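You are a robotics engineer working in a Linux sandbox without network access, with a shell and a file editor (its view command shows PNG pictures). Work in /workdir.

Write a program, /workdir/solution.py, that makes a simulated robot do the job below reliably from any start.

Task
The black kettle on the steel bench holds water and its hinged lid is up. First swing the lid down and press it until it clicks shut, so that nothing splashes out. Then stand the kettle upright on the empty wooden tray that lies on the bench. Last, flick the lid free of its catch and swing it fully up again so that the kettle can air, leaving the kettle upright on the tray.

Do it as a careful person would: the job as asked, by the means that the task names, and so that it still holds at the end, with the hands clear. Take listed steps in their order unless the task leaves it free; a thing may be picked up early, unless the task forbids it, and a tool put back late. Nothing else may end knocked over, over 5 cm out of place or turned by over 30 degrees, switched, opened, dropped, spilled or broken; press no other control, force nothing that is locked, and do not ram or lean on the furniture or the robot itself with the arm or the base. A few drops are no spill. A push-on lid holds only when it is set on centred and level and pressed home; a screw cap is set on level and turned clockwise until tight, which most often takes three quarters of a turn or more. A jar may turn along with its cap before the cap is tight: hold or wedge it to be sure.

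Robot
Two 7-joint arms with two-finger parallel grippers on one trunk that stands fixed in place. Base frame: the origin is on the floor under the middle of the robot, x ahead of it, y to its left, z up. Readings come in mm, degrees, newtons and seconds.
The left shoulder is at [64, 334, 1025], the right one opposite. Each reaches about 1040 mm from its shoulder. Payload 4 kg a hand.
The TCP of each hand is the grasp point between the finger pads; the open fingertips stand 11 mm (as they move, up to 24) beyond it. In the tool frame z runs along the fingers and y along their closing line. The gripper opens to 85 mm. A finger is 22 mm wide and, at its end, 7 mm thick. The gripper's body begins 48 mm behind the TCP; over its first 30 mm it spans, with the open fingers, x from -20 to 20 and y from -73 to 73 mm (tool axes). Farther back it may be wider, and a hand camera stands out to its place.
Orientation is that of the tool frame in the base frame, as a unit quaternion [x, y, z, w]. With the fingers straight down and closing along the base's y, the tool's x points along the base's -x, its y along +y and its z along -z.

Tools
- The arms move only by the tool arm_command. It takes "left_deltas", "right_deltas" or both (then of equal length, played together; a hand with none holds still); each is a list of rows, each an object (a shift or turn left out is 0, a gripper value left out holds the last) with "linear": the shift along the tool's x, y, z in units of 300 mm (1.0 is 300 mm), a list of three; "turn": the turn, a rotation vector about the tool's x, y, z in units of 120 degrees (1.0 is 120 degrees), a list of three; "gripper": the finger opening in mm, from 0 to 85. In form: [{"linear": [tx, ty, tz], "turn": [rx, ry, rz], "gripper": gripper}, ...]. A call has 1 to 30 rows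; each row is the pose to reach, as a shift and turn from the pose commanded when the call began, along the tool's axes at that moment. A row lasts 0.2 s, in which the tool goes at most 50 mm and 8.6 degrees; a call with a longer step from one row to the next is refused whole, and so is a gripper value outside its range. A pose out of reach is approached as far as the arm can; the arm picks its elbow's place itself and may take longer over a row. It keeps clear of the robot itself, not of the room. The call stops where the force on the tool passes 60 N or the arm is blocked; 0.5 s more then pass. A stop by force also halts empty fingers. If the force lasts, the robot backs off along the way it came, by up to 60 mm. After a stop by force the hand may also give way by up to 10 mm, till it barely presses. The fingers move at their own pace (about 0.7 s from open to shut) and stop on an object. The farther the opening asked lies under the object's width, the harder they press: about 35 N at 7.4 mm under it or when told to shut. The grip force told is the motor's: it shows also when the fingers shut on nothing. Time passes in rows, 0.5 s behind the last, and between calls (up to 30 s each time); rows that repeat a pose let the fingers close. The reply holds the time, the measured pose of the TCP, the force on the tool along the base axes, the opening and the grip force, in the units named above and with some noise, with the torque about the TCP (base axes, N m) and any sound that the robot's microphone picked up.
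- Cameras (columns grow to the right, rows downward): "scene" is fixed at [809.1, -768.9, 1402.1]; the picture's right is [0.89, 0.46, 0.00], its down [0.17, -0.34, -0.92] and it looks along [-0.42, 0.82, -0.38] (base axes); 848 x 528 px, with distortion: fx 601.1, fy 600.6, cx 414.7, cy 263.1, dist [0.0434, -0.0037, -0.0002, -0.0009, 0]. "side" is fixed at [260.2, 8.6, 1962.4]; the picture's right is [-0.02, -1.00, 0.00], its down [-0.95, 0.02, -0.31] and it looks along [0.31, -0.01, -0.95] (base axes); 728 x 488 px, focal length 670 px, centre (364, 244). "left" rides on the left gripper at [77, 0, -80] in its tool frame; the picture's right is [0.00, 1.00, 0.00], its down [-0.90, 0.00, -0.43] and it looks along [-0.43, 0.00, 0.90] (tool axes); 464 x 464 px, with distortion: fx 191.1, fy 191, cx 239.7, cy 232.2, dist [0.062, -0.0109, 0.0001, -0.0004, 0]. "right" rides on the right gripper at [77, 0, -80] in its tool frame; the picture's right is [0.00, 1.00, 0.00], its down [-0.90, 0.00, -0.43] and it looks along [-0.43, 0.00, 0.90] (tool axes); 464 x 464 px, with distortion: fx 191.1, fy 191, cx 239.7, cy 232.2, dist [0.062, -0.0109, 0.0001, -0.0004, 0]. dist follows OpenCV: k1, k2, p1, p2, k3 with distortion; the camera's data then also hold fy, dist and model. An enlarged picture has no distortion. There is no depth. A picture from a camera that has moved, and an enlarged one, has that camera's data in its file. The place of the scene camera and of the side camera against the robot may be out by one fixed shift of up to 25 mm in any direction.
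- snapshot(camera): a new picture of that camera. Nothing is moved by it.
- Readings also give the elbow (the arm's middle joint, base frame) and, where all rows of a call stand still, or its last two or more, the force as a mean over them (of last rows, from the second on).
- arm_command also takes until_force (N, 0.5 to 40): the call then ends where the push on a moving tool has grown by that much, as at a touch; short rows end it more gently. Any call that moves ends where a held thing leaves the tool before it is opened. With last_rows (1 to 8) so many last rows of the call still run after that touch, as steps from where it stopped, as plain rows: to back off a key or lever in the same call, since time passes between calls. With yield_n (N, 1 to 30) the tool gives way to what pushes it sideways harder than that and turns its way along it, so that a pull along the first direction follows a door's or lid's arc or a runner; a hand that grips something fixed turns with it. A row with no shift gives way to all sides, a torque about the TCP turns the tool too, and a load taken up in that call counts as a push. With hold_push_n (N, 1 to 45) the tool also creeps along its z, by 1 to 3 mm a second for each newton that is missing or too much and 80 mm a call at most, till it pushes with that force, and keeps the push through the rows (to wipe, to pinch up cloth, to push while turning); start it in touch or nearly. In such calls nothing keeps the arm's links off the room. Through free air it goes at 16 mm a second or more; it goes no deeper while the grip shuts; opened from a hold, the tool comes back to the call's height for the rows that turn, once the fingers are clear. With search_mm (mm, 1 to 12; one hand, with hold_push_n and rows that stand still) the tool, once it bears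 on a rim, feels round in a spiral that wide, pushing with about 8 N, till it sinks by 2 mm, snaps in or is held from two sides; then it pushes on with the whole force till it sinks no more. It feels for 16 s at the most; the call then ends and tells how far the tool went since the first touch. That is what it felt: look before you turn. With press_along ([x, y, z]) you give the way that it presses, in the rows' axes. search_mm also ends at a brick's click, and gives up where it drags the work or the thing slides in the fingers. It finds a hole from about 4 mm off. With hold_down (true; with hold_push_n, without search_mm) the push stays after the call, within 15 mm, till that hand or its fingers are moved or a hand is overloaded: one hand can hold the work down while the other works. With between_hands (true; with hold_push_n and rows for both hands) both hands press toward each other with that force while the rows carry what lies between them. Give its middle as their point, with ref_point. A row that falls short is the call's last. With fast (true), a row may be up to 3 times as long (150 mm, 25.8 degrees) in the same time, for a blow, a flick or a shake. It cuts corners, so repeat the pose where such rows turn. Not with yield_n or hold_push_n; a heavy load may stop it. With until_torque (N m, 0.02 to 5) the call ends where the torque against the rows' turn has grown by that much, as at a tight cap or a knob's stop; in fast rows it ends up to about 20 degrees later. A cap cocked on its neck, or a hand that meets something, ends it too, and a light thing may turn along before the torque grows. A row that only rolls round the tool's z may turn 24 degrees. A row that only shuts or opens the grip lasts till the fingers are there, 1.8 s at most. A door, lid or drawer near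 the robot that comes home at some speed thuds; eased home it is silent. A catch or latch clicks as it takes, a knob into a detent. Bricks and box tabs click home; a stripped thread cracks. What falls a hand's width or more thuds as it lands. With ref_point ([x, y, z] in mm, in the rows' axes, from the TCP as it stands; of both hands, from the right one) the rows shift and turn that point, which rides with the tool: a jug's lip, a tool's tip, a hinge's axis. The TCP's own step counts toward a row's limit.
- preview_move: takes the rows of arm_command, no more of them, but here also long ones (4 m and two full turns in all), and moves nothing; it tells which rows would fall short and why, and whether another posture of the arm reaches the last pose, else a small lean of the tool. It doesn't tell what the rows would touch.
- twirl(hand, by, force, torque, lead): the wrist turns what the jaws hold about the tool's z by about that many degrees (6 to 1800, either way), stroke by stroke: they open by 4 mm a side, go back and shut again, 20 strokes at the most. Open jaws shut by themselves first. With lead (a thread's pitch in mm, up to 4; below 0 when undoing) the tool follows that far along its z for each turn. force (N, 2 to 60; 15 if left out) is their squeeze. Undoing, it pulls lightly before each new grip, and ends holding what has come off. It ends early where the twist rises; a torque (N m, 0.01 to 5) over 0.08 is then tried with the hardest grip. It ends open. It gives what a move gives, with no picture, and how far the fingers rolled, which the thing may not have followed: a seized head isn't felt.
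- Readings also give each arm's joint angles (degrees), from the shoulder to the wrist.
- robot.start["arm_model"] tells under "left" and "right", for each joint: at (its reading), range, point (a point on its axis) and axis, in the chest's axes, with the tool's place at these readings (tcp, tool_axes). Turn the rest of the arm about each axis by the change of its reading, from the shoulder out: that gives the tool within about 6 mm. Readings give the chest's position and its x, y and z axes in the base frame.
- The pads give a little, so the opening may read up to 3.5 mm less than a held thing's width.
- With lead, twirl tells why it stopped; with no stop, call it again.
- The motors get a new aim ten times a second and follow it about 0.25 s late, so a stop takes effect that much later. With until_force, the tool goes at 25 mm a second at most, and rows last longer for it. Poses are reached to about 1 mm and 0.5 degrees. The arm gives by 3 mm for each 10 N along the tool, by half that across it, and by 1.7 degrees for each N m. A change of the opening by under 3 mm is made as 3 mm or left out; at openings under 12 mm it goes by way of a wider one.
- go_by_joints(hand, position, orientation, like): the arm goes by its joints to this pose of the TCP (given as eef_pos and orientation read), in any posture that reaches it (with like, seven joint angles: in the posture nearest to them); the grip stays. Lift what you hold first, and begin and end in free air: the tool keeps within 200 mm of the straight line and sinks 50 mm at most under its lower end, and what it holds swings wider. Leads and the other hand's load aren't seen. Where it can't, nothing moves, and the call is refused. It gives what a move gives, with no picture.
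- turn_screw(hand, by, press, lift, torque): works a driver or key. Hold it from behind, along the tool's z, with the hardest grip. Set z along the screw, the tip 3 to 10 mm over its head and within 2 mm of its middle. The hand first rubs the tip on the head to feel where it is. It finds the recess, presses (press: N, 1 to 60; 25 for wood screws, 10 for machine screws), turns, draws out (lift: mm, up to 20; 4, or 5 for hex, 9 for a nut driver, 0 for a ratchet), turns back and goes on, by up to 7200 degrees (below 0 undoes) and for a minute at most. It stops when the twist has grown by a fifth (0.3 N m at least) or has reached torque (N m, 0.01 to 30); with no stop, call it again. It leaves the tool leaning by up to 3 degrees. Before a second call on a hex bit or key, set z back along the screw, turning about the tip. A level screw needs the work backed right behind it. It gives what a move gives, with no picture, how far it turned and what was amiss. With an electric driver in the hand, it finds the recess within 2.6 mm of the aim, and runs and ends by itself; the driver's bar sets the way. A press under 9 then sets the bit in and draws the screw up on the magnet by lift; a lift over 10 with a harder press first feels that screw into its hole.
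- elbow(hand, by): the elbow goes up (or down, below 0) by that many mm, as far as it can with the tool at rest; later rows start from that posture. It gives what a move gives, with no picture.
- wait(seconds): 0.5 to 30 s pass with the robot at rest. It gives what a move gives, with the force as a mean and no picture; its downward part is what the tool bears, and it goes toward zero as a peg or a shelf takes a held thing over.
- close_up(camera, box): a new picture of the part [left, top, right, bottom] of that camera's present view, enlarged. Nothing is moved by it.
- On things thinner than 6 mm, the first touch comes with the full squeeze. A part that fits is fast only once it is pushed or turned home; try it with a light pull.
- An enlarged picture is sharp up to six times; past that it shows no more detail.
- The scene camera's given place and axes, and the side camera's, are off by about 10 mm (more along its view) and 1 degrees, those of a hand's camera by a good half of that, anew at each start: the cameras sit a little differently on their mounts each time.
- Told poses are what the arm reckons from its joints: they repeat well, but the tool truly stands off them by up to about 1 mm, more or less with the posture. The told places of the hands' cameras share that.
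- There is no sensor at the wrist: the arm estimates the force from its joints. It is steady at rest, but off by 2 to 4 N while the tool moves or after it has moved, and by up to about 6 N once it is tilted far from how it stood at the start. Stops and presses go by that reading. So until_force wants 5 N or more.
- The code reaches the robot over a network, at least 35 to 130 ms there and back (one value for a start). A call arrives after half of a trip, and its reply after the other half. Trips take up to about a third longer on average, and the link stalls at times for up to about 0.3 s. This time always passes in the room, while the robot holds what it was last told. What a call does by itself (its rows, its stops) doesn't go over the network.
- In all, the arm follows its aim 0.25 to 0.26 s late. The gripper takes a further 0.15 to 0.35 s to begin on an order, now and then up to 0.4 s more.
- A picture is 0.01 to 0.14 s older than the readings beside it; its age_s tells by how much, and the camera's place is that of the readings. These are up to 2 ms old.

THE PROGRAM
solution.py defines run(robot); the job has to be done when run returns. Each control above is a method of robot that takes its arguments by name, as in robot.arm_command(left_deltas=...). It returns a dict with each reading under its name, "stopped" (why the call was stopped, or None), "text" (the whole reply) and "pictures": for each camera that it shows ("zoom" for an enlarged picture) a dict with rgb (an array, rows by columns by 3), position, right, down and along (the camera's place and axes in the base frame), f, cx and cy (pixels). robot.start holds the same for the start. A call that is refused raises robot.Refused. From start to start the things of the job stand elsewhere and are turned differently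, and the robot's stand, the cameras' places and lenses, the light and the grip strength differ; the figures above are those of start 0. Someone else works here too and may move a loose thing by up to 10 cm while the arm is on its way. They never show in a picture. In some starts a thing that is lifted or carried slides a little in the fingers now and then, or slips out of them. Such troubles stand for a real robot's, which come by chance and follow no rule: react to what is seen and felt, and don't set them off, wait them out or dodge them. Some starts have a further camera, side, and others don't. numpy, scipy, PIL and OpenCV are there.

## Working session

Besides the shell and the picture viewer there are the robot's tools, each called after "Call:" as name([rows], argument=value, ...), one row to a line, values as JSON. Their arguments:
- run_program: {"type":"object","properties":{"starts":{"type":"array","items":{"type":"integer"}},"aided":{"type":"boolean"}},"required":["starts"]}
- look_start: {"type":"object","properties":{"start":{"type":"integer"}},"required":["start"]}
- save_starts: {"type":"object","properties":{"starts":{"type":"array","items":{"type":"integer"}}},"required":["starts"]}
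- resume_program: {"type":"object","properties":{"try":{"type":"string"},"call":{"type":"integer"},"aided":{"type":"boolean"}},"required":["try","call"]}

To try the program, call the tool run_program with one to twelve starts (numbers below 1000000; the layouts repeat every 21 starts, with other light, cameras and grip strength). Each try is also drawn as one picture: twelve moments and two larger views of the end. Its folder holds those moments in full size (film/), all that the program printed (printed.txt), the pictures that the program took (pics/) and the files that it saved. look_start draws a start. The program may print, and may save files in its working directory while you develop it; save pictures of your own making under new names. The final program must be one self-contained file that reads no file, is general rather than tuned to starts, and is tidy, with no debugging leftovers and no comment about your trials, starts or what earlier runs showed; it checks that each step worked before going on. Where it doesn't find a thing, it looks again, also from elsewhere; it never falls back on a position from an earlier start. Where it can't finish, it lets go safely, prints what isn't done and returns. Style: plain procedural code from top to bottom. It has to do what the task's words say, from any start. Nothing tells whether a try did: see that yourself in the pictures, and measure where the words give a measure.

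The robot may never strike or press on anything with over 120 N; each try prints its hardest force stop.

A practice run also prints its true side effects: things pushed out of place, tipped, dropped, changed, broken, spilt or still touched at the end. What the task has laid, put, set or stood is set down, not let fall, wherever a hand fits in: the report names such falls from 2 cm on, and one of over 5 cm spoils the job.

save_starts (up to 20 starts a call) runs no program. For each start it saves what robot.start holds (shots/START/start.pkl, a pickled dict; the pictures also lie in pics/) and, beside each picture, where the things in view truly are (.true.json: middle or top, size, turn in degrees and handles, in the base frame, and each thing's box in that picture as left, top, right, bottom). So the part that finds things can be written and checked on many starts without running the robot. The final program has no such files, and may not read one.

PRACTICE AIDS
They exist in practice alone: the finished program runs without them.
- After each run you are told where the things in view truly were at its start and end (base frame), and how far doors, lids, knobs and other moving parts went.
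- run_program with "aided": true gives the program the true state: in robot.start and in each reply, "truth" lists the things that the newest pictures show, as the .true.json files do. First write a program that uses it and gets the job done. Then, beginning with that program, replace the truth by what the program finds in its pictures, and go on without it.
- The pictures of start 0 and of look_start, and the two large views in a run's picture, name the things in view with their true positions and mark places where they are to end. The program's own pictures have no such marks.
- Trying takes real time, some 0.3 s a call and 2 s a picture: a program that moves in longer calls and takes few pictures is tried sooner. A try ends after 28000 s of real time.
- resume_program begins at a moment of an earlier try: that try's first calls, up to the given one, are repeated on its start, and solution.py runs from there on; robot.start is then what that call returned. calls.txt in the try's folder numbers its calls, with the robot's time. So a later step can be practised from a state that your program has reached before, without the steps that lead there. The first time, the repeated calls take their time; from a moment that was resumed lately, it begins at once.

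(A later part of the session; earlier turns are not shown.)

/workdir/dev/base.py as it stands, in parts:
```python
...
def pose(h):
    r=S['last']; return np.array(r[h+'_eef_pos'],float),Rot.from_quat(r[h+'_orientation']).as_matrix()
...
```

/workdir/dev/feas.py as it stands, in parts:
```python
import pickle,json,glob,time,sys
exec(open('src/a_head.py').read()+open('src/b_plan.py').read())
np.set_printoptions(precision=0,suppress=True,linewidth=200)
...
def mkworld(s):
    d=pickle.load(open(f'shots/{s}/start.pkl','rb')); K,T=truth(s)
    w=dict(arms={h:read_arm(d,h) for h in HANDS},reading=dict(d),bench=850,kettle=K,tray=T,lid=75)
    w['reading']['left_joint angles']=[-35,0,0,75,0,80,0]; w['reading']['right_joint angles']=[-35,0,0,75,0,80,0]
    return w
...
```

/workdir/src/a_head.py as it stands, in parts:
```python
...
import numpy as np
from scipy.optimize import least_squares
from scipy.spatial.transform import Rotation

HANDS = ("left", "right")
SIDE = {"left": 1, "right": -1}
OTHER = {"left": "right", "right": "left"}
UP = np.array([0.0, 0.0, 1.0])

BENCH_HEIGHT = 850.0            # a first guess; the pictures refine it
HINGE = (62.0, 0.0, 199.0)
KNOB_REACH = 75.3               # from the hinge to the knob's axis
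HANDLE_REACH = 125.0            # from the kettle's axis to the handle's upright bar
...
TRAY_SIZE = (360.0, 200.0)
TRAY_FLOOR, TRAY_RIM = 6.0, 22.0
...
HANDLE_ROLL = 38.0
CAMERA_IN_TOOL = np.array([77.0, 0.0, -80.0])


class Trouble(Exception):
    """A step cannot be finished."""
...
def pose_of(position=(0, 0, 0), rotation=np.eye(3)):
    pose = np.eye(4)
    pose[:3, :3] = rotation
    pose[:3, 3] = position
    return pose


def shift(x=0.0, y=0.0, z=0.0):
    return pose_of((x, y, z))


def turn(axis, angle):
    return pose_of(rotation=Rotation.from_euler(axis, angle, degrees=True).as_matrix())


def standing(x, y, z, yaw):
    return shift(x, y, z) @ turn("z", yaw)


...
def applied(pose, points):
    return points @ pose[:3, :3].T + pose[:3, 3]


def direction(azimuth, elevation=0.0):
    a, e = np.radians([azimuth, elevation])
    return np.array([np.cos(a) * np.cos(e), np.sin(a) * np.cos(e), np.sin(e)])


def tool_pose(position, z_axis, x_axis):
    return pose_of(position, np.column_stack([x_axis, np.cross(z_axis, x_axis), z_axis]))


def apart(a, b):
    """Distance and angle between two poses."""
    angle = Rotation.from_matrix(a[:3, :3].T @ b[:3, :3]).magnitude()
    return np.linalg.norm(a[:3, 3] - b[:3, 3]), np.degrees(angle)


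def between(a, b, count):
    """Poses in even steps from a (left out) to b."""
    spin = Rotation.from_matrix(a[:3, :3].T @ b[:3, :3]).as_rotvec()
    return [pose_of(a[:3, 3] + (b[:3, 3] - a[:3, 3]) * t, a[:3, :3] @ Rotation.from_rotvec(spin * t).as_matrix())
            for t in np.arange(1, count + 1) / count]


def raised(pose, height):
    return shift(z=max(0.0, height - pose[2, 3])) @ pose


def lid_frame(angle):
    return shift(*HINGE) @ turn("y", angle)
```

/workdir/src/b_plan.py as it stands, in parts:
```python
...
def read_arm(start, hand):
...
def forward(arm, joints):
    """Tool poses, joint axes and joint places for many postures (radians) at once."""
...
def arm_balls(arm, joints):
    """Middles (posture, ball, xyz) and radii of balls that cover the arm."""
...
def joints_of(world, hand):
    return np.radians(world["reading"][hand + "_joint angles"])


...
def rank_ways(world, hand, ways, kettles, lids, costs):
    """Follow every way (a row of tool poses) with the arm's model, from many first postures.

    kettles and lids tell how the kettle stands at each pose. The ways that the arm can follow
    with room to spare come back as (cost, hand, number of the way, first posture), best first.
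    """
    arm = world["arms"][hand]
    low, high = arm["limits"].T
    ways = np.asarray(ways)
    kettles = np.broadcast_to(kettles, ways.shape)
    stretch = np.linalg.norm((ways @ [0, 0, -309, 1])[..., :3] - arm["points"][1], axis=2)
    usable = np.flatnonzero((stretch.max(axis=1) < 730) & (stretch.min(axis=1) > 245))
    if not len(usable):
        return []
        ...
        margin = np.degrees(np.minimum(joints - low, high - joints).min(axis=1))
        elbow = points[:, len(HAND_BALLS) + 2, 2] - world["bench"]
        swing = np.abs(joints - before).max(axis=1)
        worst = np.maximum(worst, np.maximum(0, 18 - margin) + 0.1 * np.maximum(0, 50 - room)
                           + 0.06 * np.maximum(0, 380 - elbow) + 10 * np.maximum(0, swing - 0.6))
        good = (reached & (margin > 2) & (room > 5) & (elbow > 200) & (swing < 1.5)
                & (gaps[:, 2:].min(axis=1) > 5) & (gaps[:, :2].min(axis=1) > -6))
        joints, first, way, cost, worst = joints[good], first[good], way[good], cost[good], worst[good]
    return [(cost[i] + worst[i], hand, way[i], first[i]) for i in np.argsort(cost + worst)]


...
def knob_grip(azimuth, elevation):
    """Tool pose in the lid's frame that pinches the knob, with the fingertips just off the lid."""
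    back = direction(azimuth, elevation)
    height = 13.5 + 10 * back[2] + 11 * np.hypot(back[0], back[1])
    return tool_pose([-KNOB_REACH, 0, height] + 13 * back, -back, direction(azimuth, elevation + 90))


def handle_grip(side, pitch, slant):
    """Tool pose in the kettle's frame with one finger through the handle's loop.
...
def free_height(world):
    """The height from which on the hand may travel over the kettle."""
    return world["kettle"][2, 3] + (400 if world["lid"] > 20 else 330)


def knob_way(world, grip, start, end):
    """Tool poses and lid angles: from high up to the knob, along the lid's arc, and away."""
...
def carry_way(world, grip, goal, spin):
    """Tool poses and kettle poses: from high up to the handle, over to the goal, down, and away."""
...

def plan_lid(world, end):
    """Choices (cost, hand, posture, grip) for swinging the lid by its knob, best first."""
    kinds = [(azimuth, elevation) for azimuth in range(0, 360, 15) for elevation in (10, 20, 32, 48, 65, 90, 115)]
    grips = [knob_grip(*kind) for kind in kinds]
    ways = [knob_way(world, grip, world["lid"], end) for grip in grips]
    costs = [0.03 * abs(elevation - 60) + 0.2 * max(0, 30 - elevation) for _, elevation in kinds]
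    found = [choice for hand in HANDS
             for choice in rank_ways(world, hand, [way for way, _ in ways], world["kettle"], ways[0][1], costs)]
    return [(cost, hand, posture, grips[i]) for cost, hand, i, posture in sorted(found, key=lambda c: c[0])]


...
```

```bash
cd /workdir; cat > dev/t1.py <<'E'
exec(open('dev/feas.py').read().split("if __name__")[0])
w=mkworld(0)
for h in HANDS[:1]:
  for pos,tg in (((420,540,1290),(640,400,850)),((430,540,1280),(660,420,850)),((420,520,1280),(640,360,850)),((440,540,1300),(680,400,850))):
    pos=np.array(pos)*[1,SIDE[h],1]; tg=np.array(tg)*[1,SIDE[h],1]
    z=(tg-pos)/np.linalg.norm(tg-pos)
    for ref in ([1,0,0],[-1,0,0]):
        x=ref-z*(z@ref); x/=np.linalg.norm(x)
        P=tool_pose(pos,z,x)
        r=rank_ways(w,h,[[P]],w['kettle'],[75],[0])
        print(h,pos,ref,[(round(c[0],1),np.degrees(c[3]).round().tolist()) for c in r[:3]])
for s in (0,12,39):
    d=pickle.load(open(f'shots/{s}/start.pkl','rb')); print(d['left_joint angles'],d['right_joint angles'])
E
python3 dev/t1.py; cat shots/3/pics/000_right.true.json | head -c 2500
```

```text
left [ 420  540 1290] [1, 0, 0] [(np.float64(4.2), [-93.0, 23.0, -74.0, 55.0, -3.0, 100.0, 18.0]), (np.float64(4.6), [-94.0, 27.0, -86.0, 55.0, 5.0, 100.0, 12.0]), (np.float64(5.1), [-83.0, 16.0, -47.0, 56.0, -18.0, 102.0, 28.0])]
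left [ 420  540 1290] [-1, 0, 0] [(np.float64(8.5), [-89.0, 19.0, -62.0, 55.0, -10.0, 101.0, -157.0]), (np.float64(9.1), [-86.0, 17.0, -53.0, 56.0, -15.0, 101.0, -154.0]), (np.float64(10.2), [-79.0, 14.0, -40.0, 56.0, -21.0, 103.0, -150.0])]
left [ 430  540 1280] [1, 0, 0] [(np.float64(2.1), [-83.0, 13.0, -46.0, 60.0, -19.0, 97.0, 31.0]), (np.float64(3.1), [-94.0, 19.0, -70.0, 60.0, -7.0, 95.0, 22.0]), (np.float64(3.7), [-52.0, 9.0, -1.0, 61.0, -31.0, 101.0, 39.0])]
left [ 430  540 1280] [-1, 0, 0] [(np.float64(6.5), [-80.0, 13.0, -40.0, 60.0, -21.0, 98.0, -148.0]), (np.float64(6.7), [-91.0, 17.0, -61.0, 60.0, -12.0, 96.0, -154.0]), (np.float64(9.3), [-41.0, 9.0, 13.0, 62.0, -34.0, 102.0, -139.0])]
left [ 420  520 1280] [1, 0, 0] [(np.float64(3.0), [-94.0, 19.0, -69.0, 60.0, -12.0, 98.0, 21.0]), (np.float64(3.4), [-85.0, 14.0, -47.0, 61.0, -22.0, 100.0, 29.0]), (np.float64(3.8), [-97.0, 27.0, -88.0, 60.0, 2.0, 97.0, 11.0])]
left [ 420  520 1280] [-1, 0, 0] [(np.float64(6.8), [-91.0, 16.0, -59.0, 61.0, -17.0, 99.0, -155.0]), (np.float64(7.1), [-89.0, 15.0, -54.0, 61.0, -19.0, 99.0, -153.0]), (np.float64(8.5), [-81.0, 13.0, -41.0, 61.0, -24.0, 101.0, -150.0])]
left [ 440  540 1300] [1, 0, 0] [(np.float64(4.1), [-89.0, 27.0, -84.0, 52.0, 6.0, 99.0, 11.0]), (np.float64(4.2), [-79.0, 17.0, -46.0, 53.0, -17.0, 101.0, 26.0]), (np.float64(4.3), [-78.0, 17.0, -45.0, 53.0, -17.0, 101.0, 26.0])]
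left [ 440  540 1300] [-1, 0, 0] [(np.float64(8.5), [-81.0, 18.0, -52.0, 52.0, -14.0, 101.0, -156.0]), (np.float64(9.6), [-75.0, 16.0, -38.0, 53.0, -20.0, 102.0, -152.0]), (np.float64(10.8), [87.0, -35.0, 74.0, 55.0, -158.0, -102.0, -0.0])]
[42.5, 22.8, -4.7, 42.0, 2.0, 115.3, 134.0] [64.5, -3.5, 35.5, 73.9, 2.1, 109.1, 151.7]
[-108.2, -19.0, -79.0, 89.9, -18.8, 93.6, -151.4] [-73.0, -13.9, -42.5, 78.4, -10.0, 111.7, -152.5]
[43.4, 22.2, -2.1, 42.8, 0.9, 115.0, 135.0] [66.9, -13.4, 32.6, 75.7, 8.0, 115.5, 148.5]
{"time_s": 0.0, "things": [{"name": "kettle lid", "centre": [586.0, -175.0, 1105.0], "handles": [[571.0, -186.0, 1127.0]], "moves": "turns", "axis": [0.6, -0.8, 0.0], "pivot": [574.0, -184.0, 1049.0], "now": 74.9, "shut_open": [0.0, 82.0], "box": [237, 323, 299, 407]}, {"name": "kettle", "centre": [598.0, -166.0, 948.0], "size": [219.0, 156.0, 196.0], "yaw": -143.0, "tilt": 0, "foot_top_z": [850.0, 1046.0], "handles": [[523.0, -222.0, 963.0]], "box": [233, 260, 303, 359]}, {"name": "wood tray", "top": [536.0, 80.0, 856.0], "size": [336.0, 176.0], "yaw": -179.0}, {"name": "wooden tray", "centre": [536.0, 80.0, 861.0], "size": [360.0, 200.0, 22.0], "yaw": -179.0, "tilt": 0, "foot_top_z": [850.0, 872.0], "box": [305, 195, 415, 312]}, {"name": "kettle switch", "centre": [521.0, -103.0, 872.0], "handles": [[516.0, -101.0, 876.0]], "moves": "turns", "axis": [-0.39, -0.92, 0.0], "pivot": [557.0, -119.0, 872.0], "now": 0.0, "shut_open": [0.0, 14.0], "box": [275, 250, 289, 267]}]}
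```

```bash
cd /workdir; cat > src/c_move.py <<'E'


# ---------------------------------------------------------------- moving

def note(world, reply):
    """Keep the readings of a reply and count the clicks heard."""
    if "left_eef_pos" in reply:
        world["reading"] = reply
    world["clicks"] += "click" in reply["text"]
    return reply


def tcp(world, hand):
    reading = world["reading"]
    return pose_of(reading[hand + "_eef_pos"], Rotation.from_quat(reading[hand + "_orientation"]).as_matrix())


def gap_of(world, hand):
    return world["reading"][hand + "_finger_gap"]


def load_on(world, hand):
    """The downward force on the hand at rest."""
    return -note(world, world["robot"].wait(seconds=0.6))[hand + "_ft_force"][2]


def rows_to(start, poses):
    steps = np.linalg.inv(start) @ np.array(poses)
    spins = np.degrees(Rotation.from_matrix(steps[:, :3, :3]).as_rotvec())
    return [{"linear": (step[:3, 3] / 300).tolist(), "turn": (spin / 120).tolist()} for step, spin in zip(steps, spins)]


def in_steps(start, way, pace):
    """The way, cut into steps of at most pace mm and a matching angle."""
    poses = [start]
    for goal in way:
        length, angle = apart(poses[-1], goal)
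        poses += between(poses[-1], goal, int(max(length, 5.5 * angle) / pace) + 1)
    return poses[1:]


def move(world, hand, way, pace=40, **stops):
    """Follow a way of tool poses; False if the hand was stopped or fell short."""
    start = tcp(world, hand)
    poses = in_steps(start, way, pace)
    for first in range(0, len(poses), 22):
        part = poses[first:first + 22]
        reply = note(world, world["robot"].arm_command(**{hand + "_deltas": rows_to(start, part)}, **stops))
        if reply["stopped"] or "out of reach" in reply["text"]:
            return False
        start = part[-1]
    return True


def set_fingers(world, hand, opening):
    note(world, world["robot"].arm_command(**{hand + "_deltas": [{"gripper": float(opening)}]}))


def in_reach(world, hand, way):
    """Whether the arm, as it stands, can follow the way."""
    try:
        reply = note(world, world["robot"].preview_move(**{hand + "_deltas": rows_to(tcp(world, hand), way)}))
    except world["robot"].Refused:
        return False
    return "every row is in reach" in reply["text"]


def travel(world, hand, pose, posture):
    """Go by the joints from one high pose to another; False if the arm does not get there."""
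    try:
        note(world, world["robot"].go_by_joints(
            hand=hand, position=pose[:3, 3].tolist(), orientation=Rotation.from_matrix(pose[:3, :3]).as_quat().tolist(),
            like=np.degrees(posture).tolist()))
    except world["robot"].Refused as refusal:
        print("DEV refused", hand, refusal)
        return False
    note(world, world["robot"].wait(seconds=0.5))
    return max(apart(tcp(world, hand), pose)) < 6


def rest(world, hand):
    """Bring a hand that is high up to its place at the side, from where it overlooks the bench."""
    posture = np.radians(REST_POSTURE)
    goal = forward(world["arms"][hand], posture[None])[0][0]
    if max(apart(tcp(world, hand), goal)) < 15:
        return
    for _ in range(4):
        if travel(world, hand, goal, posture):
            return
        move(world, hand, between(tcp(world, hand), raised(goal, world["bench"] + 470), 3)[:1])
    raise Trouble(f"the {hand} arm cannot get out of the way")


def get_ready(world, choices):
    """Bring a hand to the beginning of the first way that it can follow, and give that choice."""
    for number in (0, 1, 2, 4, 8, 16, 32, 64):
        if number < len(choices):
            choice = choices[number]
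            hand, way = choice["hand"], choice["way"]
            if not choice.get("alongside"):
                rest(world, OTHER[hand])
            if travel(world, hand, way[0], choice["posture"]) and in_reach(world, hand, way):
                return choice
            print("DEV not ready", number, hand)
    return None
E
python3 - <<'E'
import numpy as np
exec(open('dev/feas.py').read().split("if __name__")[0])
w=mkworld(0)
np.set_printoptions(precision=2)
for q in ([-52,9,-1,61,-31,101,39],[-55,5,0,68,-40,100,40],[-58,5,0,70,-45,100,40],[-58,5,0,70,-45,100,55],[-58,5,0,70,-45,100,25],[-60,3,0,72,-45,100,35]):
  for h in HANDS:
    T=forward(w['arms'][h],np.radians([q]))[0][0]; print(q,h,T[:3,3],'z',T[:3,2],'x',T[:3,0])
E
```

```text
[-52, 9, -1, 61, -31, 101, 39] left [ 430.21  537.72 1283.64] z [ 0.46 -0.24 -0.85] x [0.89 0.12 0.45]
[-52, 9, -1, 61, -31, 101, 39] right [ 429.99 -537.96 1283.61] z [ 0.46  0.24 -0.85] x [ 0.89 -0.12  0.45]
[-55, 5, 0, 68, -40, 100, 40] left [ 424.52  506.84 1297.1 ] z [ 0.55 -0.32 -0.77] x [0.84 0.18 0.52]
[-55, 5, 0, 68, -40, 100, 40] right [ 424.31 -507.08 1297.06] z [ 0.55  0.32 -0.77] x [ 0.83 -0.19  0.52]
[-58, 5, 0, 70, -45, 100, 40] left [ 426.08  506.85 1303.49] z [ 0.6  -0.36 -0.72] x [0.8  0.25 0.54]
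[-58, 5, 0, 70, -45, 100, 40] right [ 425.87 -507.08 1303.44] z [ 0.6   0.36 -0.72] x [ 0.8  -0.25  0.54]
[-58, 5, 0, 70, -45, 100, 55] left [ 426.07  506.85 1303.48] z [ 0.6  -0.36 -0.72] x [0.77 0.01 0.64]
[-58, 5, 0, 70, -45, 100, 55] right [ 425.87 -507.07 1303.44] z [ 0.6   0.36 -0.72] x [ 0.77 -0.01  0.64]
[-58, 5, 0, 70, -45, 100, 25] left [ 426.1   506.85 1303.5 ] z [ 0.6  -0.36 -0.72] x [0.78 0.47 0.41]
[-58, 5, 0, 70, -45, 100, 25] right [ 425.86 -507.08 1303.43] z [ 0.6   0.36 -0.72] x [ 0.78 -0.47  0.41]
[-60, 3, 0, 72, -45, 100, 35] left [ 412.36  506.84 1304.52] z [ 0.61 -0.34 -0.72] x [0.79 0.35 0.5 ]
[-60, 3, 0, 72, -45, 100, 35] right [ 412.14 -507.06 1304.46] z [ 0.61  0.34 -0.72] x [ 0.79 -0.35  0.5 ]
```

```bash
cd /workdir; cat > src/d_sight.py <<'E'


# ---------------------------------------------------------------- shapes

def ring(radius, z, count=48):
    angles = (np.arange(count) + 0.5) * 2 * np.pi / count
    return np.column_stack([radius * np.cos(angles), radius * np.sin(angles), np.full(count, float(z))])


def rounded_box(length, width, corner, z):
    points = ring(corner, z, 24)
    return points + np.sign(points) * [length / 2 - corner, width / 2 - corner, 0]


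def body_parts():
    """A shape is a list of convex parts, each with its name and its corners."""
    return [("body", np.vstack([ring(77.2, 0), ring(79, 4), ring(69.9, 100), ring(59.3, 193.8)]))]


def kettle_parts(lid):
    spout = [[-76, 3, 194], [-76, -3, 194], [-73, 8, 194], [-73, -8, 194], [-55, 26, 194], [-55, -26, 194], [-65, 0, 143]]
    switch = [[x, y, z] for x in (98, 122) for y in (-11, 11) for z in (18, 24)]
    parts = body_parts() + [("body", np.array(spout, float)), ("body", applied(turn("z", -60), np.array(switch)))]
    bends = [((60, 149.7), 31, 0)] + [((HANDLE_REACH - 31, 149.7), 31, a) for a in (0, 30, 60, 90)] \
        + [((HANDLE_REACH - 24.7, 67.5), 24.7, a) for a in (90, 120, 150, 180)] + [((70, 67.5), 24.7, 180)]
    slices = [applied(shift(x, 0, z) @ turn("y", angle) @ shift(z=radius) @ turn("y", 90), ring(11.6, 0, 16))
              for (x, z), radius, angle in bends]
    parts += [("handle", np.vstack(pair)) for pair in zip(slices, slices[1:])]
    disc = np.vstack([ring(58.7, -3.6), ring(58.7, 2.2), ring(29, 10)]) - [HINGE[0], 0, 0]
    disc[:, 0] = np.maximum(disc[:, 0], -104)
    knob = np.vstack([ring(9, 18.5, 16), ring(12, 21.5, 16), ring(12, 25, 16), ring(8, 28, 16)]) - [KNOB_REACH, 0, 0]
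    stem = np.vstack([ring(6, 0, 8), ring(6, 19, 8)]) - [KNOB_REACH, 0, 0]
    return parts + [("lid", applied(lid_frame(lid), corners)) for corners in (disc, knob, stem)]


def tray_parts():
    length, width = TRAY_SIZE
    return [("tray", np.vstack([rounded_box(length, width, 22, TRAY_RIM), rounded_box(length - 16, width - 16, 16, 0)]))]


def finger_balls(gap):
    ahead = 13 * (1 - (gap / 85) ** 2)
    return np.array([[0, side * y, z, radius] for side in (1, -1) for y, z, radius in
                     ((gap / 2 + 4, ahead + 2, 16), (gap / 2 + 7, ahead - 16, 19), (gap / 2 + 14, ahead - 36, 24),
                      (gap / 4 + 32, -56, 28))])


# ---------------------------------------------------------------- pictures

def robot_balls(world):
    """Balls (x, y, z, radius) that cover both arms as they stand."""
    balls = []
    for hand in HANDS:
        middles, radii = arm_balls(world["arms"][hand], joints_of(world, hand)[None])
        fingers = finger_balls(gap_of(world, hand))
        balls += [np.column_stack([middles[0], radii]),
                  np.column_stack([applied(tcp(world, hand), fingers[:, :3]), fingers[:, 3]])]
    return np.vstack(balls)


def look(world, hand, middle=None, radius=0.0):
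    """A picture from a hand's camera: of all that it sees, or enlarged round a point."""
    lens = world["lenses"][hand]
    size = lens["rgb"].shape[0]
    half, centre = size / 2, np.full(2, size / 2)
    if middle is not None:
        local = applied(np.linalg.inv(tcp(world, hand) @ lens["in_tool"]), np.asarray(middle))
        if local[2] > radius:
            half = min(half, lens["f"] * radius * np.linalg.norm(local) / local[2] ** 2)
            centre = np.clip(local[:2] / local[2] * lens["f"] + [lens["cx"], lens["cy"]], half, size - half)
    box = [int(value) for value in (*(centre - half), *(centre + half))]
    picture = note(world, world["robot"].close_up(camera=hand, box=box))["pictures"]["zoom"]
    colours = cv2.GaussianBlur(picture["rgb"].astype(np.float32), (0, 0), 0.9)
    brown = (colours[..., 0] - colours[..., 2]) / (colours.sum(axis=2) + 30)
    return {"hand": hand, "told": camera_pose(picture), "f": picture["f"], "balls": robot_balls(world),
            "centre": np.array([picture["cx"], picture["cy"]]),
            "kettle": colours.mean(axis=2), "tray": -300 * cv2.GaussianBlur(brown, (0, 0), 0.9)}


def camera_pose(picture):
    axes = np.column_stack([picture["right"], picture["down"], picture["along"]])
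    return pose_of(picture["position"], Rotation.from_matrix(axes).as_matrix())


def camera_of(world, view):
    """The camera's pose, corrected for how it sits on its mount."""
    return view["told"] @ world["mounts"][view["hand"]]


def projected(view, camera, points):
    """Pixels and depths of points."""
    local = (points - camera[:3, 3]) @ camera[:3, :3]
    depth = np.maximum(local[..., 2], 1.0)
    return local[..., :2] / depth[..., None] * view["f"] + view["centre"], depth


def sampled(image, pixels):
    """The image's values at a table of pixels."""
    pixels = pixels.astype(np.float32)
    return cv2.remap(image, pixels[..., 0], pixels[..., 1], cv2.INTER_LINEAR, borderMode=cv2.BORDER_REPLICATE)


def in_sight(view, camera, points):
    """Which points lie in the picture with none of the view's balls in front of them."""
    pixels, depth = projected(view, camera, points)
    seen = (depth > 30) & (pixels > 4).all(axis=-1) & (pixels < np.array(view["kettle"].shape[::-1]) - 5).all(axis=-1)
    rays = points - camera[:3, 3]
    lengths = np.linalg.norm(rays, axis=-1)
    for *middle, radius in view["balls"]:
        towards = middle - camera[:3, 3]
        if towards @ towards > (radius + 8) ** 2:
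            along = np.clip(rays @ towards / lengths, 0, lengths)
            seen &= towards @ towards + along * (along - 2 * (rays @ towards) / lengths) > radius ** 2
    return seen


# ---------------------------------------------------------------- outlines

def outline(view, camera, parts, pose):
    """The visible outline of a shape: its points (own frame), outward normals (picture) and part names."""
    cover = np.zeros(view["kettle"].shape, np.uint8)
    points, normals, names = [], [], []
    for name, corners in parts:
        pixels, depth = projected(view, camera, applied(pose, corners))
        corners, pixels, depth = corners[depth > 15], pixels[depth > 15], depth[depth > 15]
        if len(corners) < 3:
            continue
        hull = cv2.convexHull(pixels.astype(np.float32), returnPoints=False)[:, 0]
        cv2.fillConvexPoly(cover, np.round(16 * pixels[hull]).astype(np.int32), 1, shift=4)
        ahead = np.roll(hull, -1)
        sides = pixels[ahead] - pixels[hull]
        lengths = np.linalg.norm(sides, axis=1) + 1e-9
        marks = np.r_[0, np.cumsum(lengths * (depth[hull] + depth[ahead]) / 2 / view["f"])]
        side, share = np.divmod(np.interp(np.arange(1.5, marks[-1], 3), marks, np.arange(len(marks))), 1)
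        side = side.astype(int)
        points.append(corners[hull[side]] + share[:, None] * (corners[ahead] - corners[hull])[side])
        normals.append(sides[side, ::-1] * [1, -1] / lengths[side, None])
        names += [name] * len(side)
    if not names:
        return np.zeros((0, 3)), np.zeros((0, 2)), np.array([], str)
    points, normals, names = np.vstack(points), np.vstack(normals), np.array(names)
    pixels, _ = projected(view, camera, applied(pose, points))
    free = sampled(cover, (pixels + 2.5 * normals)[None])[0] == 0
    free[free] = in_sight(view, camera, applied(pose, points[free]))
    return points[free], normals[free], names[free]


def edges_near(view, camera, thing, parts, pose, reach):
    """For each point of the outline, the clearest edge within reach (mm) that is darker inside."""
    points, normals, names = outline(view, camera, parts, pose)
    pixels, depth = projected(view, camera, applied(pose, points))
    scale = view["f"] / depth
    offsets = np.linspace(-reach, reach, 41)
    rise = np.zeros((len(points), len(offsets)))
    if len(points):
        line = pixels[:, None] + offsets[:, None] * (scale[:, None] * normals)[:, None]
        rise = sampled(view[thing], line + normals[:, None]) - sampled(view[thing], line - normals[:, None])
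    best = (rise * np.exp(-0.5 * (offsets / reach) ** 2)).argmax(axis=1)
    return {"points": points, "normals": normals, "names": names, "scale": scale, "off": offsets[best],
            "pixels": pixels + (offsets[best] * scale)[:, None] * normals,
            "clear": rise[np.arange(len(best)), best] > FAINTEST_EDGE}


def nudge(values):
    return pose_of(values[:3], Rotation.from_rotvec(np.radians(values[3:])).as_matrix())


def fit(world, views, thing, parts, pose, sway, reaches, mount_sway=(0,) * 6):
    """Shift a shape till its outline lies on the edges in the views.

    sway tells how far it may be off along and about the base axes. With mount_sway, the
    views' camera is set right as well. Gives the pose and the change of the camera's mount.
    """
    def tried(x):
        change = x * np.r_[sway, mount_sway]
        return shift(*pose[:3, 3]) @ nudge(change[:6]) @ pose_of(rotation=pose[:3, :3]), nudge(change[6:])

    def misses(x):
        placed, mount = tried(x)
        gaps = [((projected(view, camera_of(world, view) @ mount, applied(placed, edge["points"]))[0] - edge["pixels"])
                 * edge["normals"]).sum(axis=1) / edge["scale"] for view, edge in zip(views, edges)]
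        return np.concatenate(gaps)[np.concatenate([edge["clear"] for edge in edges])]

    x = np.zeros(12)
    for reach in reaches:
        placed, mount = tried(x)
        edges = [edges_near(view, camera_of(world, view) @ mount, thing, parts, placed, reach) for view in views]
        now = misses(x)
        slopes = np.column_stack([(misses(x + 0.001 * unit) - now) / 0.001 for unit in np.eye(12)])
        for _ in range(5):
            weighted = slopes.T * 0.2 / (1 + (4 * now / reach) ** 2)
            step = -np.linalg.solve(weighted @ slopes + np.eye(12), weighted @ now + x)
            x, now = x + step, now + slopes @ step
    return tried(x)


def agreement(world, views, thing, parts, pose, part=None):
    """The share of a shape's outline (or of one part's) that lies on edges, and its length in mm."""
    hits = []
    for view in views:
        edge = edges_near(view, camera_of(world, view), thing, parts, pose, 6)
        hit = edge["clear"] & (np.abs(edge["off"]) < 1.2 + 1 / edge["scale"])
        hits += list(hit if part is None else hit[edge["names"] == part])
    return sum(hits) / max(1, len(hits)), 3 * len(hits)
E
python3 - <<'E'
import re
p='/workdir/src/a_head.py'; s=open(p).read()
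s=s.replace("from scipy.optimize import least_squares\n","")
s=s.replace("CAMERA_IN_TOOL = np.array([77.0, 0.0, -80.0])\n","REST_POSTURE = (-52, 9, -1, 61, -31, 101, 39)\nFAINTEST_EDGE = 2.0\n")
open(p,'w').write(s)
E
cat > dev/lib.py <<'E'
import pickle,json,glob,time,sys,os
exec(''.join(open('/workdir/src/'+f).read() for f in sorted(os.listdir('/workdir/src')) if f.endswith('.py')))
np.set_printoptions(precision=1,suppress=True,linewidth=200)
def truth(s):
    T={}
    for f in glob.glob(f'/workdir/shots/{s%21}/pics/*.true.json'):
        for t in json.load(open(f))['things']: T[t['name']]=t
    k=T['kettle']; w=T['wood tray']
    return standing(*k['centre'][:2],850,k['yaw'])@shift(-31.5),standing(*w['top'][:2],850,w['yaw'])
def mkworld(s):
    d=pickle.load(open(f'/workdir/shots/{s}/start.pkl','rb')); K,T=truth(s)
    w=dict(arms={h:read_arm(d,h) for h in HANDS},reading=dict(d),bench=850,kettle=K,tray=T,lid=75,mounts={h:np.eye(4) for h in HANDS},start=d)
    for h in HANDS: w['reading'][h+'_joint angles']=list(REST_POSTURE)
    return w
E
cat > dev/t1.py <<'E'
exec(open('dev/lib.py').read())
w=mkworld(0); d=w['start']; p=d['pictures']['left']; print({k:v for k,v in p.items() if k!='rgb'})
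w['reading']=d
it=np.linalg.inv(tcp(w,'left'))@camera_pose(p); print(it*[100,100,100,1])
pts=np.array([[x,y,z] for x in range(380,861,40) for y in range(-550,551,50) for z in (850,1000,1150)],float)
wt=np.where(pts[:,2]>860,1.0*(pts[:,0]<800),1.0)
fb=np.vstack([finger_balls(85),HAND_BALLS])
res=[]
rng=np.random.default_rng(0)
for i in range(6000):
    q=np.array([-52,9,0,61,-31,101,39])+rng.uniform(-1,1,7)*[25,15,0,15,25,8,60]
    T=forward(w['arms']['left'],np.radians([q]))[0][0]
    if not(T[1,3]>520 and 1280<T[2,3]<1340): continue
    view=dict(f=191,centre=np.array([232,232.]),kettle=np.zeros((464,464)),balls=np.column_stack([applied(T,fb[:,:3]),fb[:,3]]))
    res.append(((in_sight(view,T@it,pts)*wt).sum()/wt.sum(),q.round(),T))
res.sort(key=lambda r:-r[0])
for r in res[:8]: print(round(r[0],3),r[1],r[2][:3,3],r[2][:3,2]*10,r[2][:3,0]*10)
E
python3 dev/t1.py
```

```text
{'position': array([ 299. ,   16.2, 1316.3]), 'right': array([-0.,  1., -0.]), 'down': array([0.9, 0. , 0.4]), 'along': array([ 0.4, -0. , -0.9]), 'f': 191.1, 'cx': 239.7, 'cy': 232.2, 'fy': 191.0, 'dist': array([ 0.1, -0. ,  0. , -0. ,  0. ]), 'model': 'radial', 'age_s': 0.037}
[[  0.1 -90.2 -43.1  77.1]
 [100.    0.    0.1   0.9]
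 [ -0.1 -43.1  90.2 -78.1]
 [  0.    0.    0.    1. ]]
0.971 [-66.  10.   0.  67. -46. 106.  47.] [ 392.2  553.7 1290.9] [ 5.8 -3.9 -7.2] [8.1 2.4 5.3]
0.97 [-65.  13.   0.  67. -51. 102. -16.] [ 435.2  566.4 1294.9] [ 6.5 -4.1 -6.4] [ 4.1  9.  -1.6]
0.957 [-65.  10.   0.  66. -54. 108.  71.] [ 418.4  528.3 1324.5] [ 6.3 -4.7 -6.2] [ 6.3 -1.5  7.6]
0.955 [-58.  21.   0.  48. -49. 109.  40.] [ 472.9  565.7 1313.8] [ 5.6 -4.5 -7. ] [8.1 1.4 5.6]
0.952 [-59.  12.   0.  63. -50. 101. -17.] [ 459.8  539.  1309.4] [ 6.3 -4.1 -6.6] [ 4.8  8.8 -0.9]
0.952 [-62.  10.   0.  62. -50. 107.  53.] [ 423.1  526.6 1328.7] [ 6.1 -4.2 -6.8] [7.6 0.4 6.5]
0.939 [-64.  14.   0.  64. -51. 103.  53.] [ 438.2  567.7 1300.3] [ 6.4 -4.2 -6.4] [7.5 1.4 6.5]
0.938 [-65.  13.   0.  67. -53. 106.  43.] [ 425.1  543.5 1297.9] [ 6.2 -4.8 -6.2] [7.8 3.1 5.4]
```

```bash
cd /workdir; python3 - <<'E'
p='src/a_head.py'; s=open(p).read()
s=s.replace("REST_POSTURE = (-52, 9, -1, 61, -31, 101, 39)","REST_POSTURE = (-66, 10, 0, 66, -47, 104, 47)")
open(p,'w').write(s)
p='src/b_plan.py'; s=open(p).read()
s=s.replace("""    kettles and lids tell how the kettle stands at each pose. The ways that the arm can follow
    with room to spare come back as (cost, hand, number of the way, first posture), best first.
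""","""    kettles and lids tell how the kettle stands at each pose. The ways that the arm can follow
    with room to spare come back as choices, best first.
""")
s=s.replace("""    return [(cost[i] + worst[i], hand, way[i], first[i]) for i in np.argsort(cost + worst)]
""","""    return [{"cost": cost[i] + worst[i], "hand": hand, "number": way[i], "way": ways[way[i]], "posture": first[i]}
            for i in np.argsort(cost + worst)]
""")
s=s[:s.index("def plan_lid")]+'''def rank_for_both(world, ways, kettles, lids, costs, details):
    """The choices of either hand while the other one rests, each with the details of its way."""
    resting = {**world, "reading": {hand + "_joint angles": REST_POSTURE for hand in HANDS}}
    found = [choice for hand in HANDS for choice in rank_ways(resting, hand, ways, kettles, lids, costs)]
    return [{**choice, **details[choice["number"]]} for choice in sorted(found, key=lambda choice: choice["cost"])]


def plan_lid(world, end):
    """Choices for swinging the lid by its knob."""
    kinds = [(azimuth, elevation) for azimuth in range(0, 360, 15) for elevation in (10, 20, 32, 48, 65, 90, 115)]
    grips = [knob_grip(*kind) for kind in kinds]
    ways, lids = zip(*(knob_way(world, grip, world["lid"], end) for grip in grips))
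    costs = [0.03 * abs(elevation - 60) + 0.2 * max(0, 30 - elevation) for _, elevation in kinds]
    return rank_for_both(world, ways, world["kettle"], lids[0], costs, [{"grip": grip} for grip in grips])


def plan_carry(world, goal):
    """Choices for carrying the kettle to the goal."""
    kinds = [(side, pitch, slant, spin) for side in (1, -1) for pitch in (0, 12, 24) for slant in (-12, 0, 12)
             for spin in range(-140, 141, 20)]
    details = [{"grip": handle_grip(side, pitch, slant), "spin": spin} for side, pitch, slant, spin in kinds]
    ways, kettles = zip(*(carry_way(world, detail["grip"], goal, detail["spin"]) for detail in details))
    costs = [0.4 * pitch + 0.6 * abs(slant) + 0.03 * abs(spin) for _, pitch, slant, spin in kinds]
    return rank_for_both(world, ways, np.array(kettles), [0] * len(ways[0]), costs, details)


def view_pose(world, hand, middle, azimuth, elevation, roll, glance):
    """Tool pose whose camera looks at a point from that side; with a glance, the point lies off centre."""
    back = direction(azimuth, elevation)
    eye = tool_pose(middle + VIEW_DISTANCE * back, -back, direction(azimuth, elevation + 90))
    return eye @ turn("z", roll) @ turn("x", glance) @ shift(*-world["lenses"][hand]["in_tool"][:3, 3])


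def plan_views(world, hand, middle, pattern, azimuth_cost):
    """Choices for a round of views of a point. The pattern is turned and rolled as a whole to suit the arm."""
    ways, costs = [], []
    for azimuth in range(0, 360, 20):
        for roll in range(-135, 181, 45):
            stops = [view_pose(world, hand, middle, azimuth + a, e, roll + r, g) for a, e, r, g in pattern]
            way = [raised(stops[0], free_height(world))]
            for stop in [*stops, raised(stops[-1], free_height(world))]:
                way += between(way[-1], stop, 3)
            ways.append(way)
        costs += [azimuth_cost(azimuth)] * (len(ways) - len(costs))
    return rank_ways(world, hand, ways, world["kettle"], [world["lid"]] * len(ways[0]), costs)
'''
open(p,'w').write(s)
p='src/a_head.py'; s=open(p).read()
s=s.replace("FAINTEST_EDGE","VIEW_DISTANCE = 440.0\nFAINTEST_EDGE")
open(p,'w').write(s)
E
cat >> dev/lib.py <<'E'
_mk=mkworld
def mkworld(s):
    w=_mk(s); d=pickle.load(open(f'/workdir/shots/{s}/start.pkl','rb'))
    w['lenses']={h:{**d['pictures'][h],'in_tool':np.linalg.inv(tcp({'reading':d},h))@camera_pose(d['pictures'][h])} for h in HANDS}
    return w
E
cat > dev/t1.py <<'E'
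exec(open('dev/lib.py').read())
pats={'A':[(-35,45,-60,20),(0,80,0,0),(35,45,60,-20)],'B':[(-35,45,60,20),(0,80,0,0),(35,45,-60,-20)],'C':[(-35,45,-60,-20),(0,80,0,0),(35,45,60,20)],'D':[(-35,45,60,-20),(0,80,0,0),(35,45,-60,20)],
'E':[(-25,45,0,20),(0,78,60,0),(25,50,120,-20),(0,55,180,0)],'F':[(-25,45,0,-20),(0,78,-60,0),(25,50,-120,20),(0,55,-180,0)]}
for n,pat in pats.items():
  out=[];t=time.time()
  for s in range(0,21):
    w=mkworld(s); mid=w['kettle'][:3,3]+150*UP
    r=[plan_views(w,h,mid,pat,lambda a:0) for h in HANDS]
    out.append('/'.join(f"{c[0]['cost']:.0f}" if c else '-' for c in r))
  print(n,' '.join(out),round((time.time()-t)/42,2),flush=True)
E
python3 dev/t1.py
```

```text
A -/- -/- -/- -/- -/- -/- -/- -/- -/- -/- -/- -/- -/- -/- -/- -/- -/- -/- -/- -/- -/- 0.13
B -/- -/- -/- -/- -/- -/- -/- -/- -/- -/- -/- -/- -/- -/- -/- -/- -/- -/- -/- -/- -/- 0.13
C -/- -/- -/- -/- -/- -/- -/- -/- -/- -/- -/- -/- -/- -/- -/- -/- -/- -/- -/- -/- -/- 0.12
D -/- -/- -/- -/- -/- -/- -/- -/- -/- -/- -/- -/- -/- -/- -/- -/- -/- -/- -/- -/- -/- 0.13
E -/- -/- -/- -/- -/- -/- -/- -/- -/- -/- -/- -/- -/- -/- -/- -/- -/- -/- -/- -/- -/- 0.17
F -/- -/- -/- -/- -/- -/- -/- -/- -/- -/- -/- -/- -/- -/- -/- -/- -/- -/- -/- -/- -/- 0.16
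```

```bash
cd /workdir; cat > dev/t2.py <<'E'
exec(open('dev/lib.py').read())
VIEW_DISTANCE=400
w=mkworld(0); K=w['kettle']; mid=K[:3,3]+150*UP; parts=kettle_parts(75); it=w['lenses']['right']['in_tool']
def cov(pat,zs=3):
    n=len(pat); H=np.diag(1/np.r_[[50,50,zs,30],[7]*3,[.6]*3,[.4],[.005],([.4]*3+[.06]*3)*n]**2)
    for i,(a,e,r,g) in enumerate(pat):
        cam=view_pose(w,'right',mid,180+a,e,r,g)@it
        loc=applied(np.linalg.inv(cam),mid); view=dict(f=400,centre=232-loc[:2]/loc[2]*400,kettle=np.zeros((464,464)),balls=[])
        P,N,_=outline(view,cam,parts,K)
        def f(x):
            k=K@standing(*x[:4]); c=cam@nudge(x[4:10])@nudge(x[12+6*i:18+6*i]); px,d=projected(view,c,applied(k,P*(1+x[11])))
            return (px*N).sum(1)+x[10]
        x=np.zeros(len(H)); J=np.column_stack([(f(x+1e-4*u)-f(x))/1e-4 for u in np.eye(len(H))])
        H+=J.T@J/1.5**2
    C=np.linalg.inv(H); out=[]
    for d in (150,450):
        g=lambda x:applied(nudge(x[4:10]),np.array([0,-0.2*d,d]))
        J=np.column_stack([(g(1e-4*u)-g(0*u))/1e-4 for u in np.eye(len(H))]); out.append(np.sqrt(np.diag(J@C@J.T)))
    return np.r_[np.concatenate(out),np.sqrt(np.diag(C))[:4]].round(2).tolist()
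for name,pat in {'roll3':[(0,50,-90,0),(0,50,0,0),(0,50,90,0)],'roll3g':[(0,50,-90,25),(0,50,0,0),(0,50,90,-25)],'roll3g2':[(0,50,-90,-25),(0,50,0,25),(0,50,90,-25)],
 'roll3w':[(0,50,-120,-25),(0,50,0,25),(0,50,120,-25)],
 'spread':[(-30,40,-90,25),(0,60,0,0),(30,40,90,-25)],'sp15':[(-15,40,-90,25),(0,55,0,-25),(15,40,90,25)],'r60':[(-15,40,-60,25),(0,55,0,-25),(15,40,60,25)],
 'four':[(-15,40,-120,25),(-15,55,-40,-25),(15,55,40,25),(15,40,120,-25)]}.items(): print(name,cov(pat))
E
python3 dev/t2.py
```

```text
roll3 [0.41, 1.77, 3.64, 0.39, 1.78, 3.64, 1.13, 1.97, 2.67, 0.09]
roll3g [0.42, 0.68, 1.6, 0.39, 0.67, 1.61, 0.71, 1.03, 2.08, 0.13]
roll3g2 [0.37, 0.48, 0.81, 0.42, 0.55, 0.8, 0.72, 1.0, 1.87, 0.08]
roll3w [0.35, 0.54, 1.01, 0.41, 0.6, 1.0, 0.8, 1.0, 1.89, 0.08]
spread [0.48, 1.32, 1.88, 0.45, 1.32, 1.89, 0.95, 1.49, 2.09, 0.12]
sp15 [0.39, 0.7, 0.78, 0.45, 0.75, 0.78, 0.72, 1.32, 1.73, 0.08]
r60 [0.47, 0.8, 0.72, 0.54, 0.87, 0.71, 0.79, 1.44, 1.56, 0.1]
four [0.29, 0.54, 0.58, 0.33, 0.55, 0.58, 0.64, 1.06, 1.74, 0.07]
```

```bash
cd /workdir; python3 - <<'E'
p='src/b_plan.py'; s=open(p).read()
s=s[:s.index("def plan_views")]+'''def plan_views(world, hand, middle, pattern, cost_of):
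    """Choices for viewing a point, with the hand at each (roll, glance) of the pattern in turn.

    The views are every third pose of the way. cost_of(azimuth, elevation) rates the side to look from.
    """
    ways, costs = [], []
    for azimuth in range(0, 360, 20):
        for elevation in (35, 47, 60):
            for roll in (-90, 0, 90, 180):
                stops = [view_pose(world, hand, middle, azimuth, elevation, roll + r, glance) for r, glance in pattern]
                way = [raised(stops[0], free_height(world))]
                for stop in [*stops, raised(stops[-1], free_height(world))]:
                    way += between(way[-1], stop, 3)
                ways.append(way)
            costs += [cost_of(azimuth, elevation)] * 4
    return rank_ways(world, hand, ways, world["kettle"], [world["lid"]] * len(ways[0]), costs)
'''
open(p,'w').write(s)
p='src/a_head.py'; s=open(p).read()
s=s.replace("VIEW_DISTANCE = 440.0","VIEW_DISTANCE = 400.0")
open(p,'w').write(s)
E
cat > dev/t1.py <<'E'
exec(open('dev/lib.py').read())
pats={'A':[(-105,22),(-35,-22),(35,22),(105,-22)],'B':[(-105,-22),(-35,22),(35,-22),(105,22)],'C':[(-90,22),(0,-22),(90,22)],'D':[(-90,22),(-30,-22),(30,22),(90,-22)]}
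for n,pat in pats.items():
  out=[];t=time.time()
  for s in range(0,21):
    w=mkworld(s); mid=w['kettle'][:3,3]+150*UP
    r=[plan_views(w,h,mid,pat,lambda a,e:0) for h in HANDS]
    out.append('/'.join(f"{c[0]['cost']:.0f}:{(35,47,60)[c[0]['number']//4%3]}" if c else '-' for c in r))
  print(n,' '.join(out),round((time.time()-t)/42,2),flush=True)
E
python3 dev/t1.py
```

```text
A 3:35/3:47 3:35/4:47 5:47/3:47 6:35/4:60 6:35/4:47 5:47/3:47 5:35/4:47 6:35/3:47 4:35/5:47 5:35/4:47 3:35/3:47 5:35/4:47 5:47/5:47 6:35/3:47 3:35/3:47 4:35/4:47 6:35/3:47 6:35/3:47 6:35/3:47 6:47/3:47 5:35/5:47 0.67
B 6:35/3:47 3:35/3:47 3:35/4:47 3:47/3:47 4:47/3:47 6:47/3:47 6:47/3:47 7:35/4:35 3:47/5:47 3:47/3:47 5:35/4:47 5:47/4:47 5:47/5:47 5:47/3:35 7:35/3:47 3:47/3:47 6:47/4:47 7:35/4:35 6:35/4:60 7:47/3:47 3:35/4:60 0.66
C 6:35/4:47 6:47/4:47 5:35/4:47 4:35/3:47 6:35/3:47 5:35/4:47 4:47/4:47 6:35/3:47 5:35/4:47 5:35/4:47 5:35/4:47 5:47/4:47 6:47/4:47 6:47/3:47 6:35/4:47 5:47/3:47 6:35/4:47 6:35/3:47 6:35/4:47 6:35/3:47 6:47/4:47 0.6
D 3:35/2:60 3:35/4:47 6:35/3:47 6:35/3:47 6:35/3:47 3:35/2:47 5:47/4:47 4:35/3:47 4:35/5:47 6:47/4:47 5:47/3:47 5:35/2:60 5:35/5:47 4:35/2:47 5:47/3:47 6:47/3:47 5:47/2:47 5:35/2:47 4:35/2:35 5:47/2:47 3:47/4:47 0.62
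```

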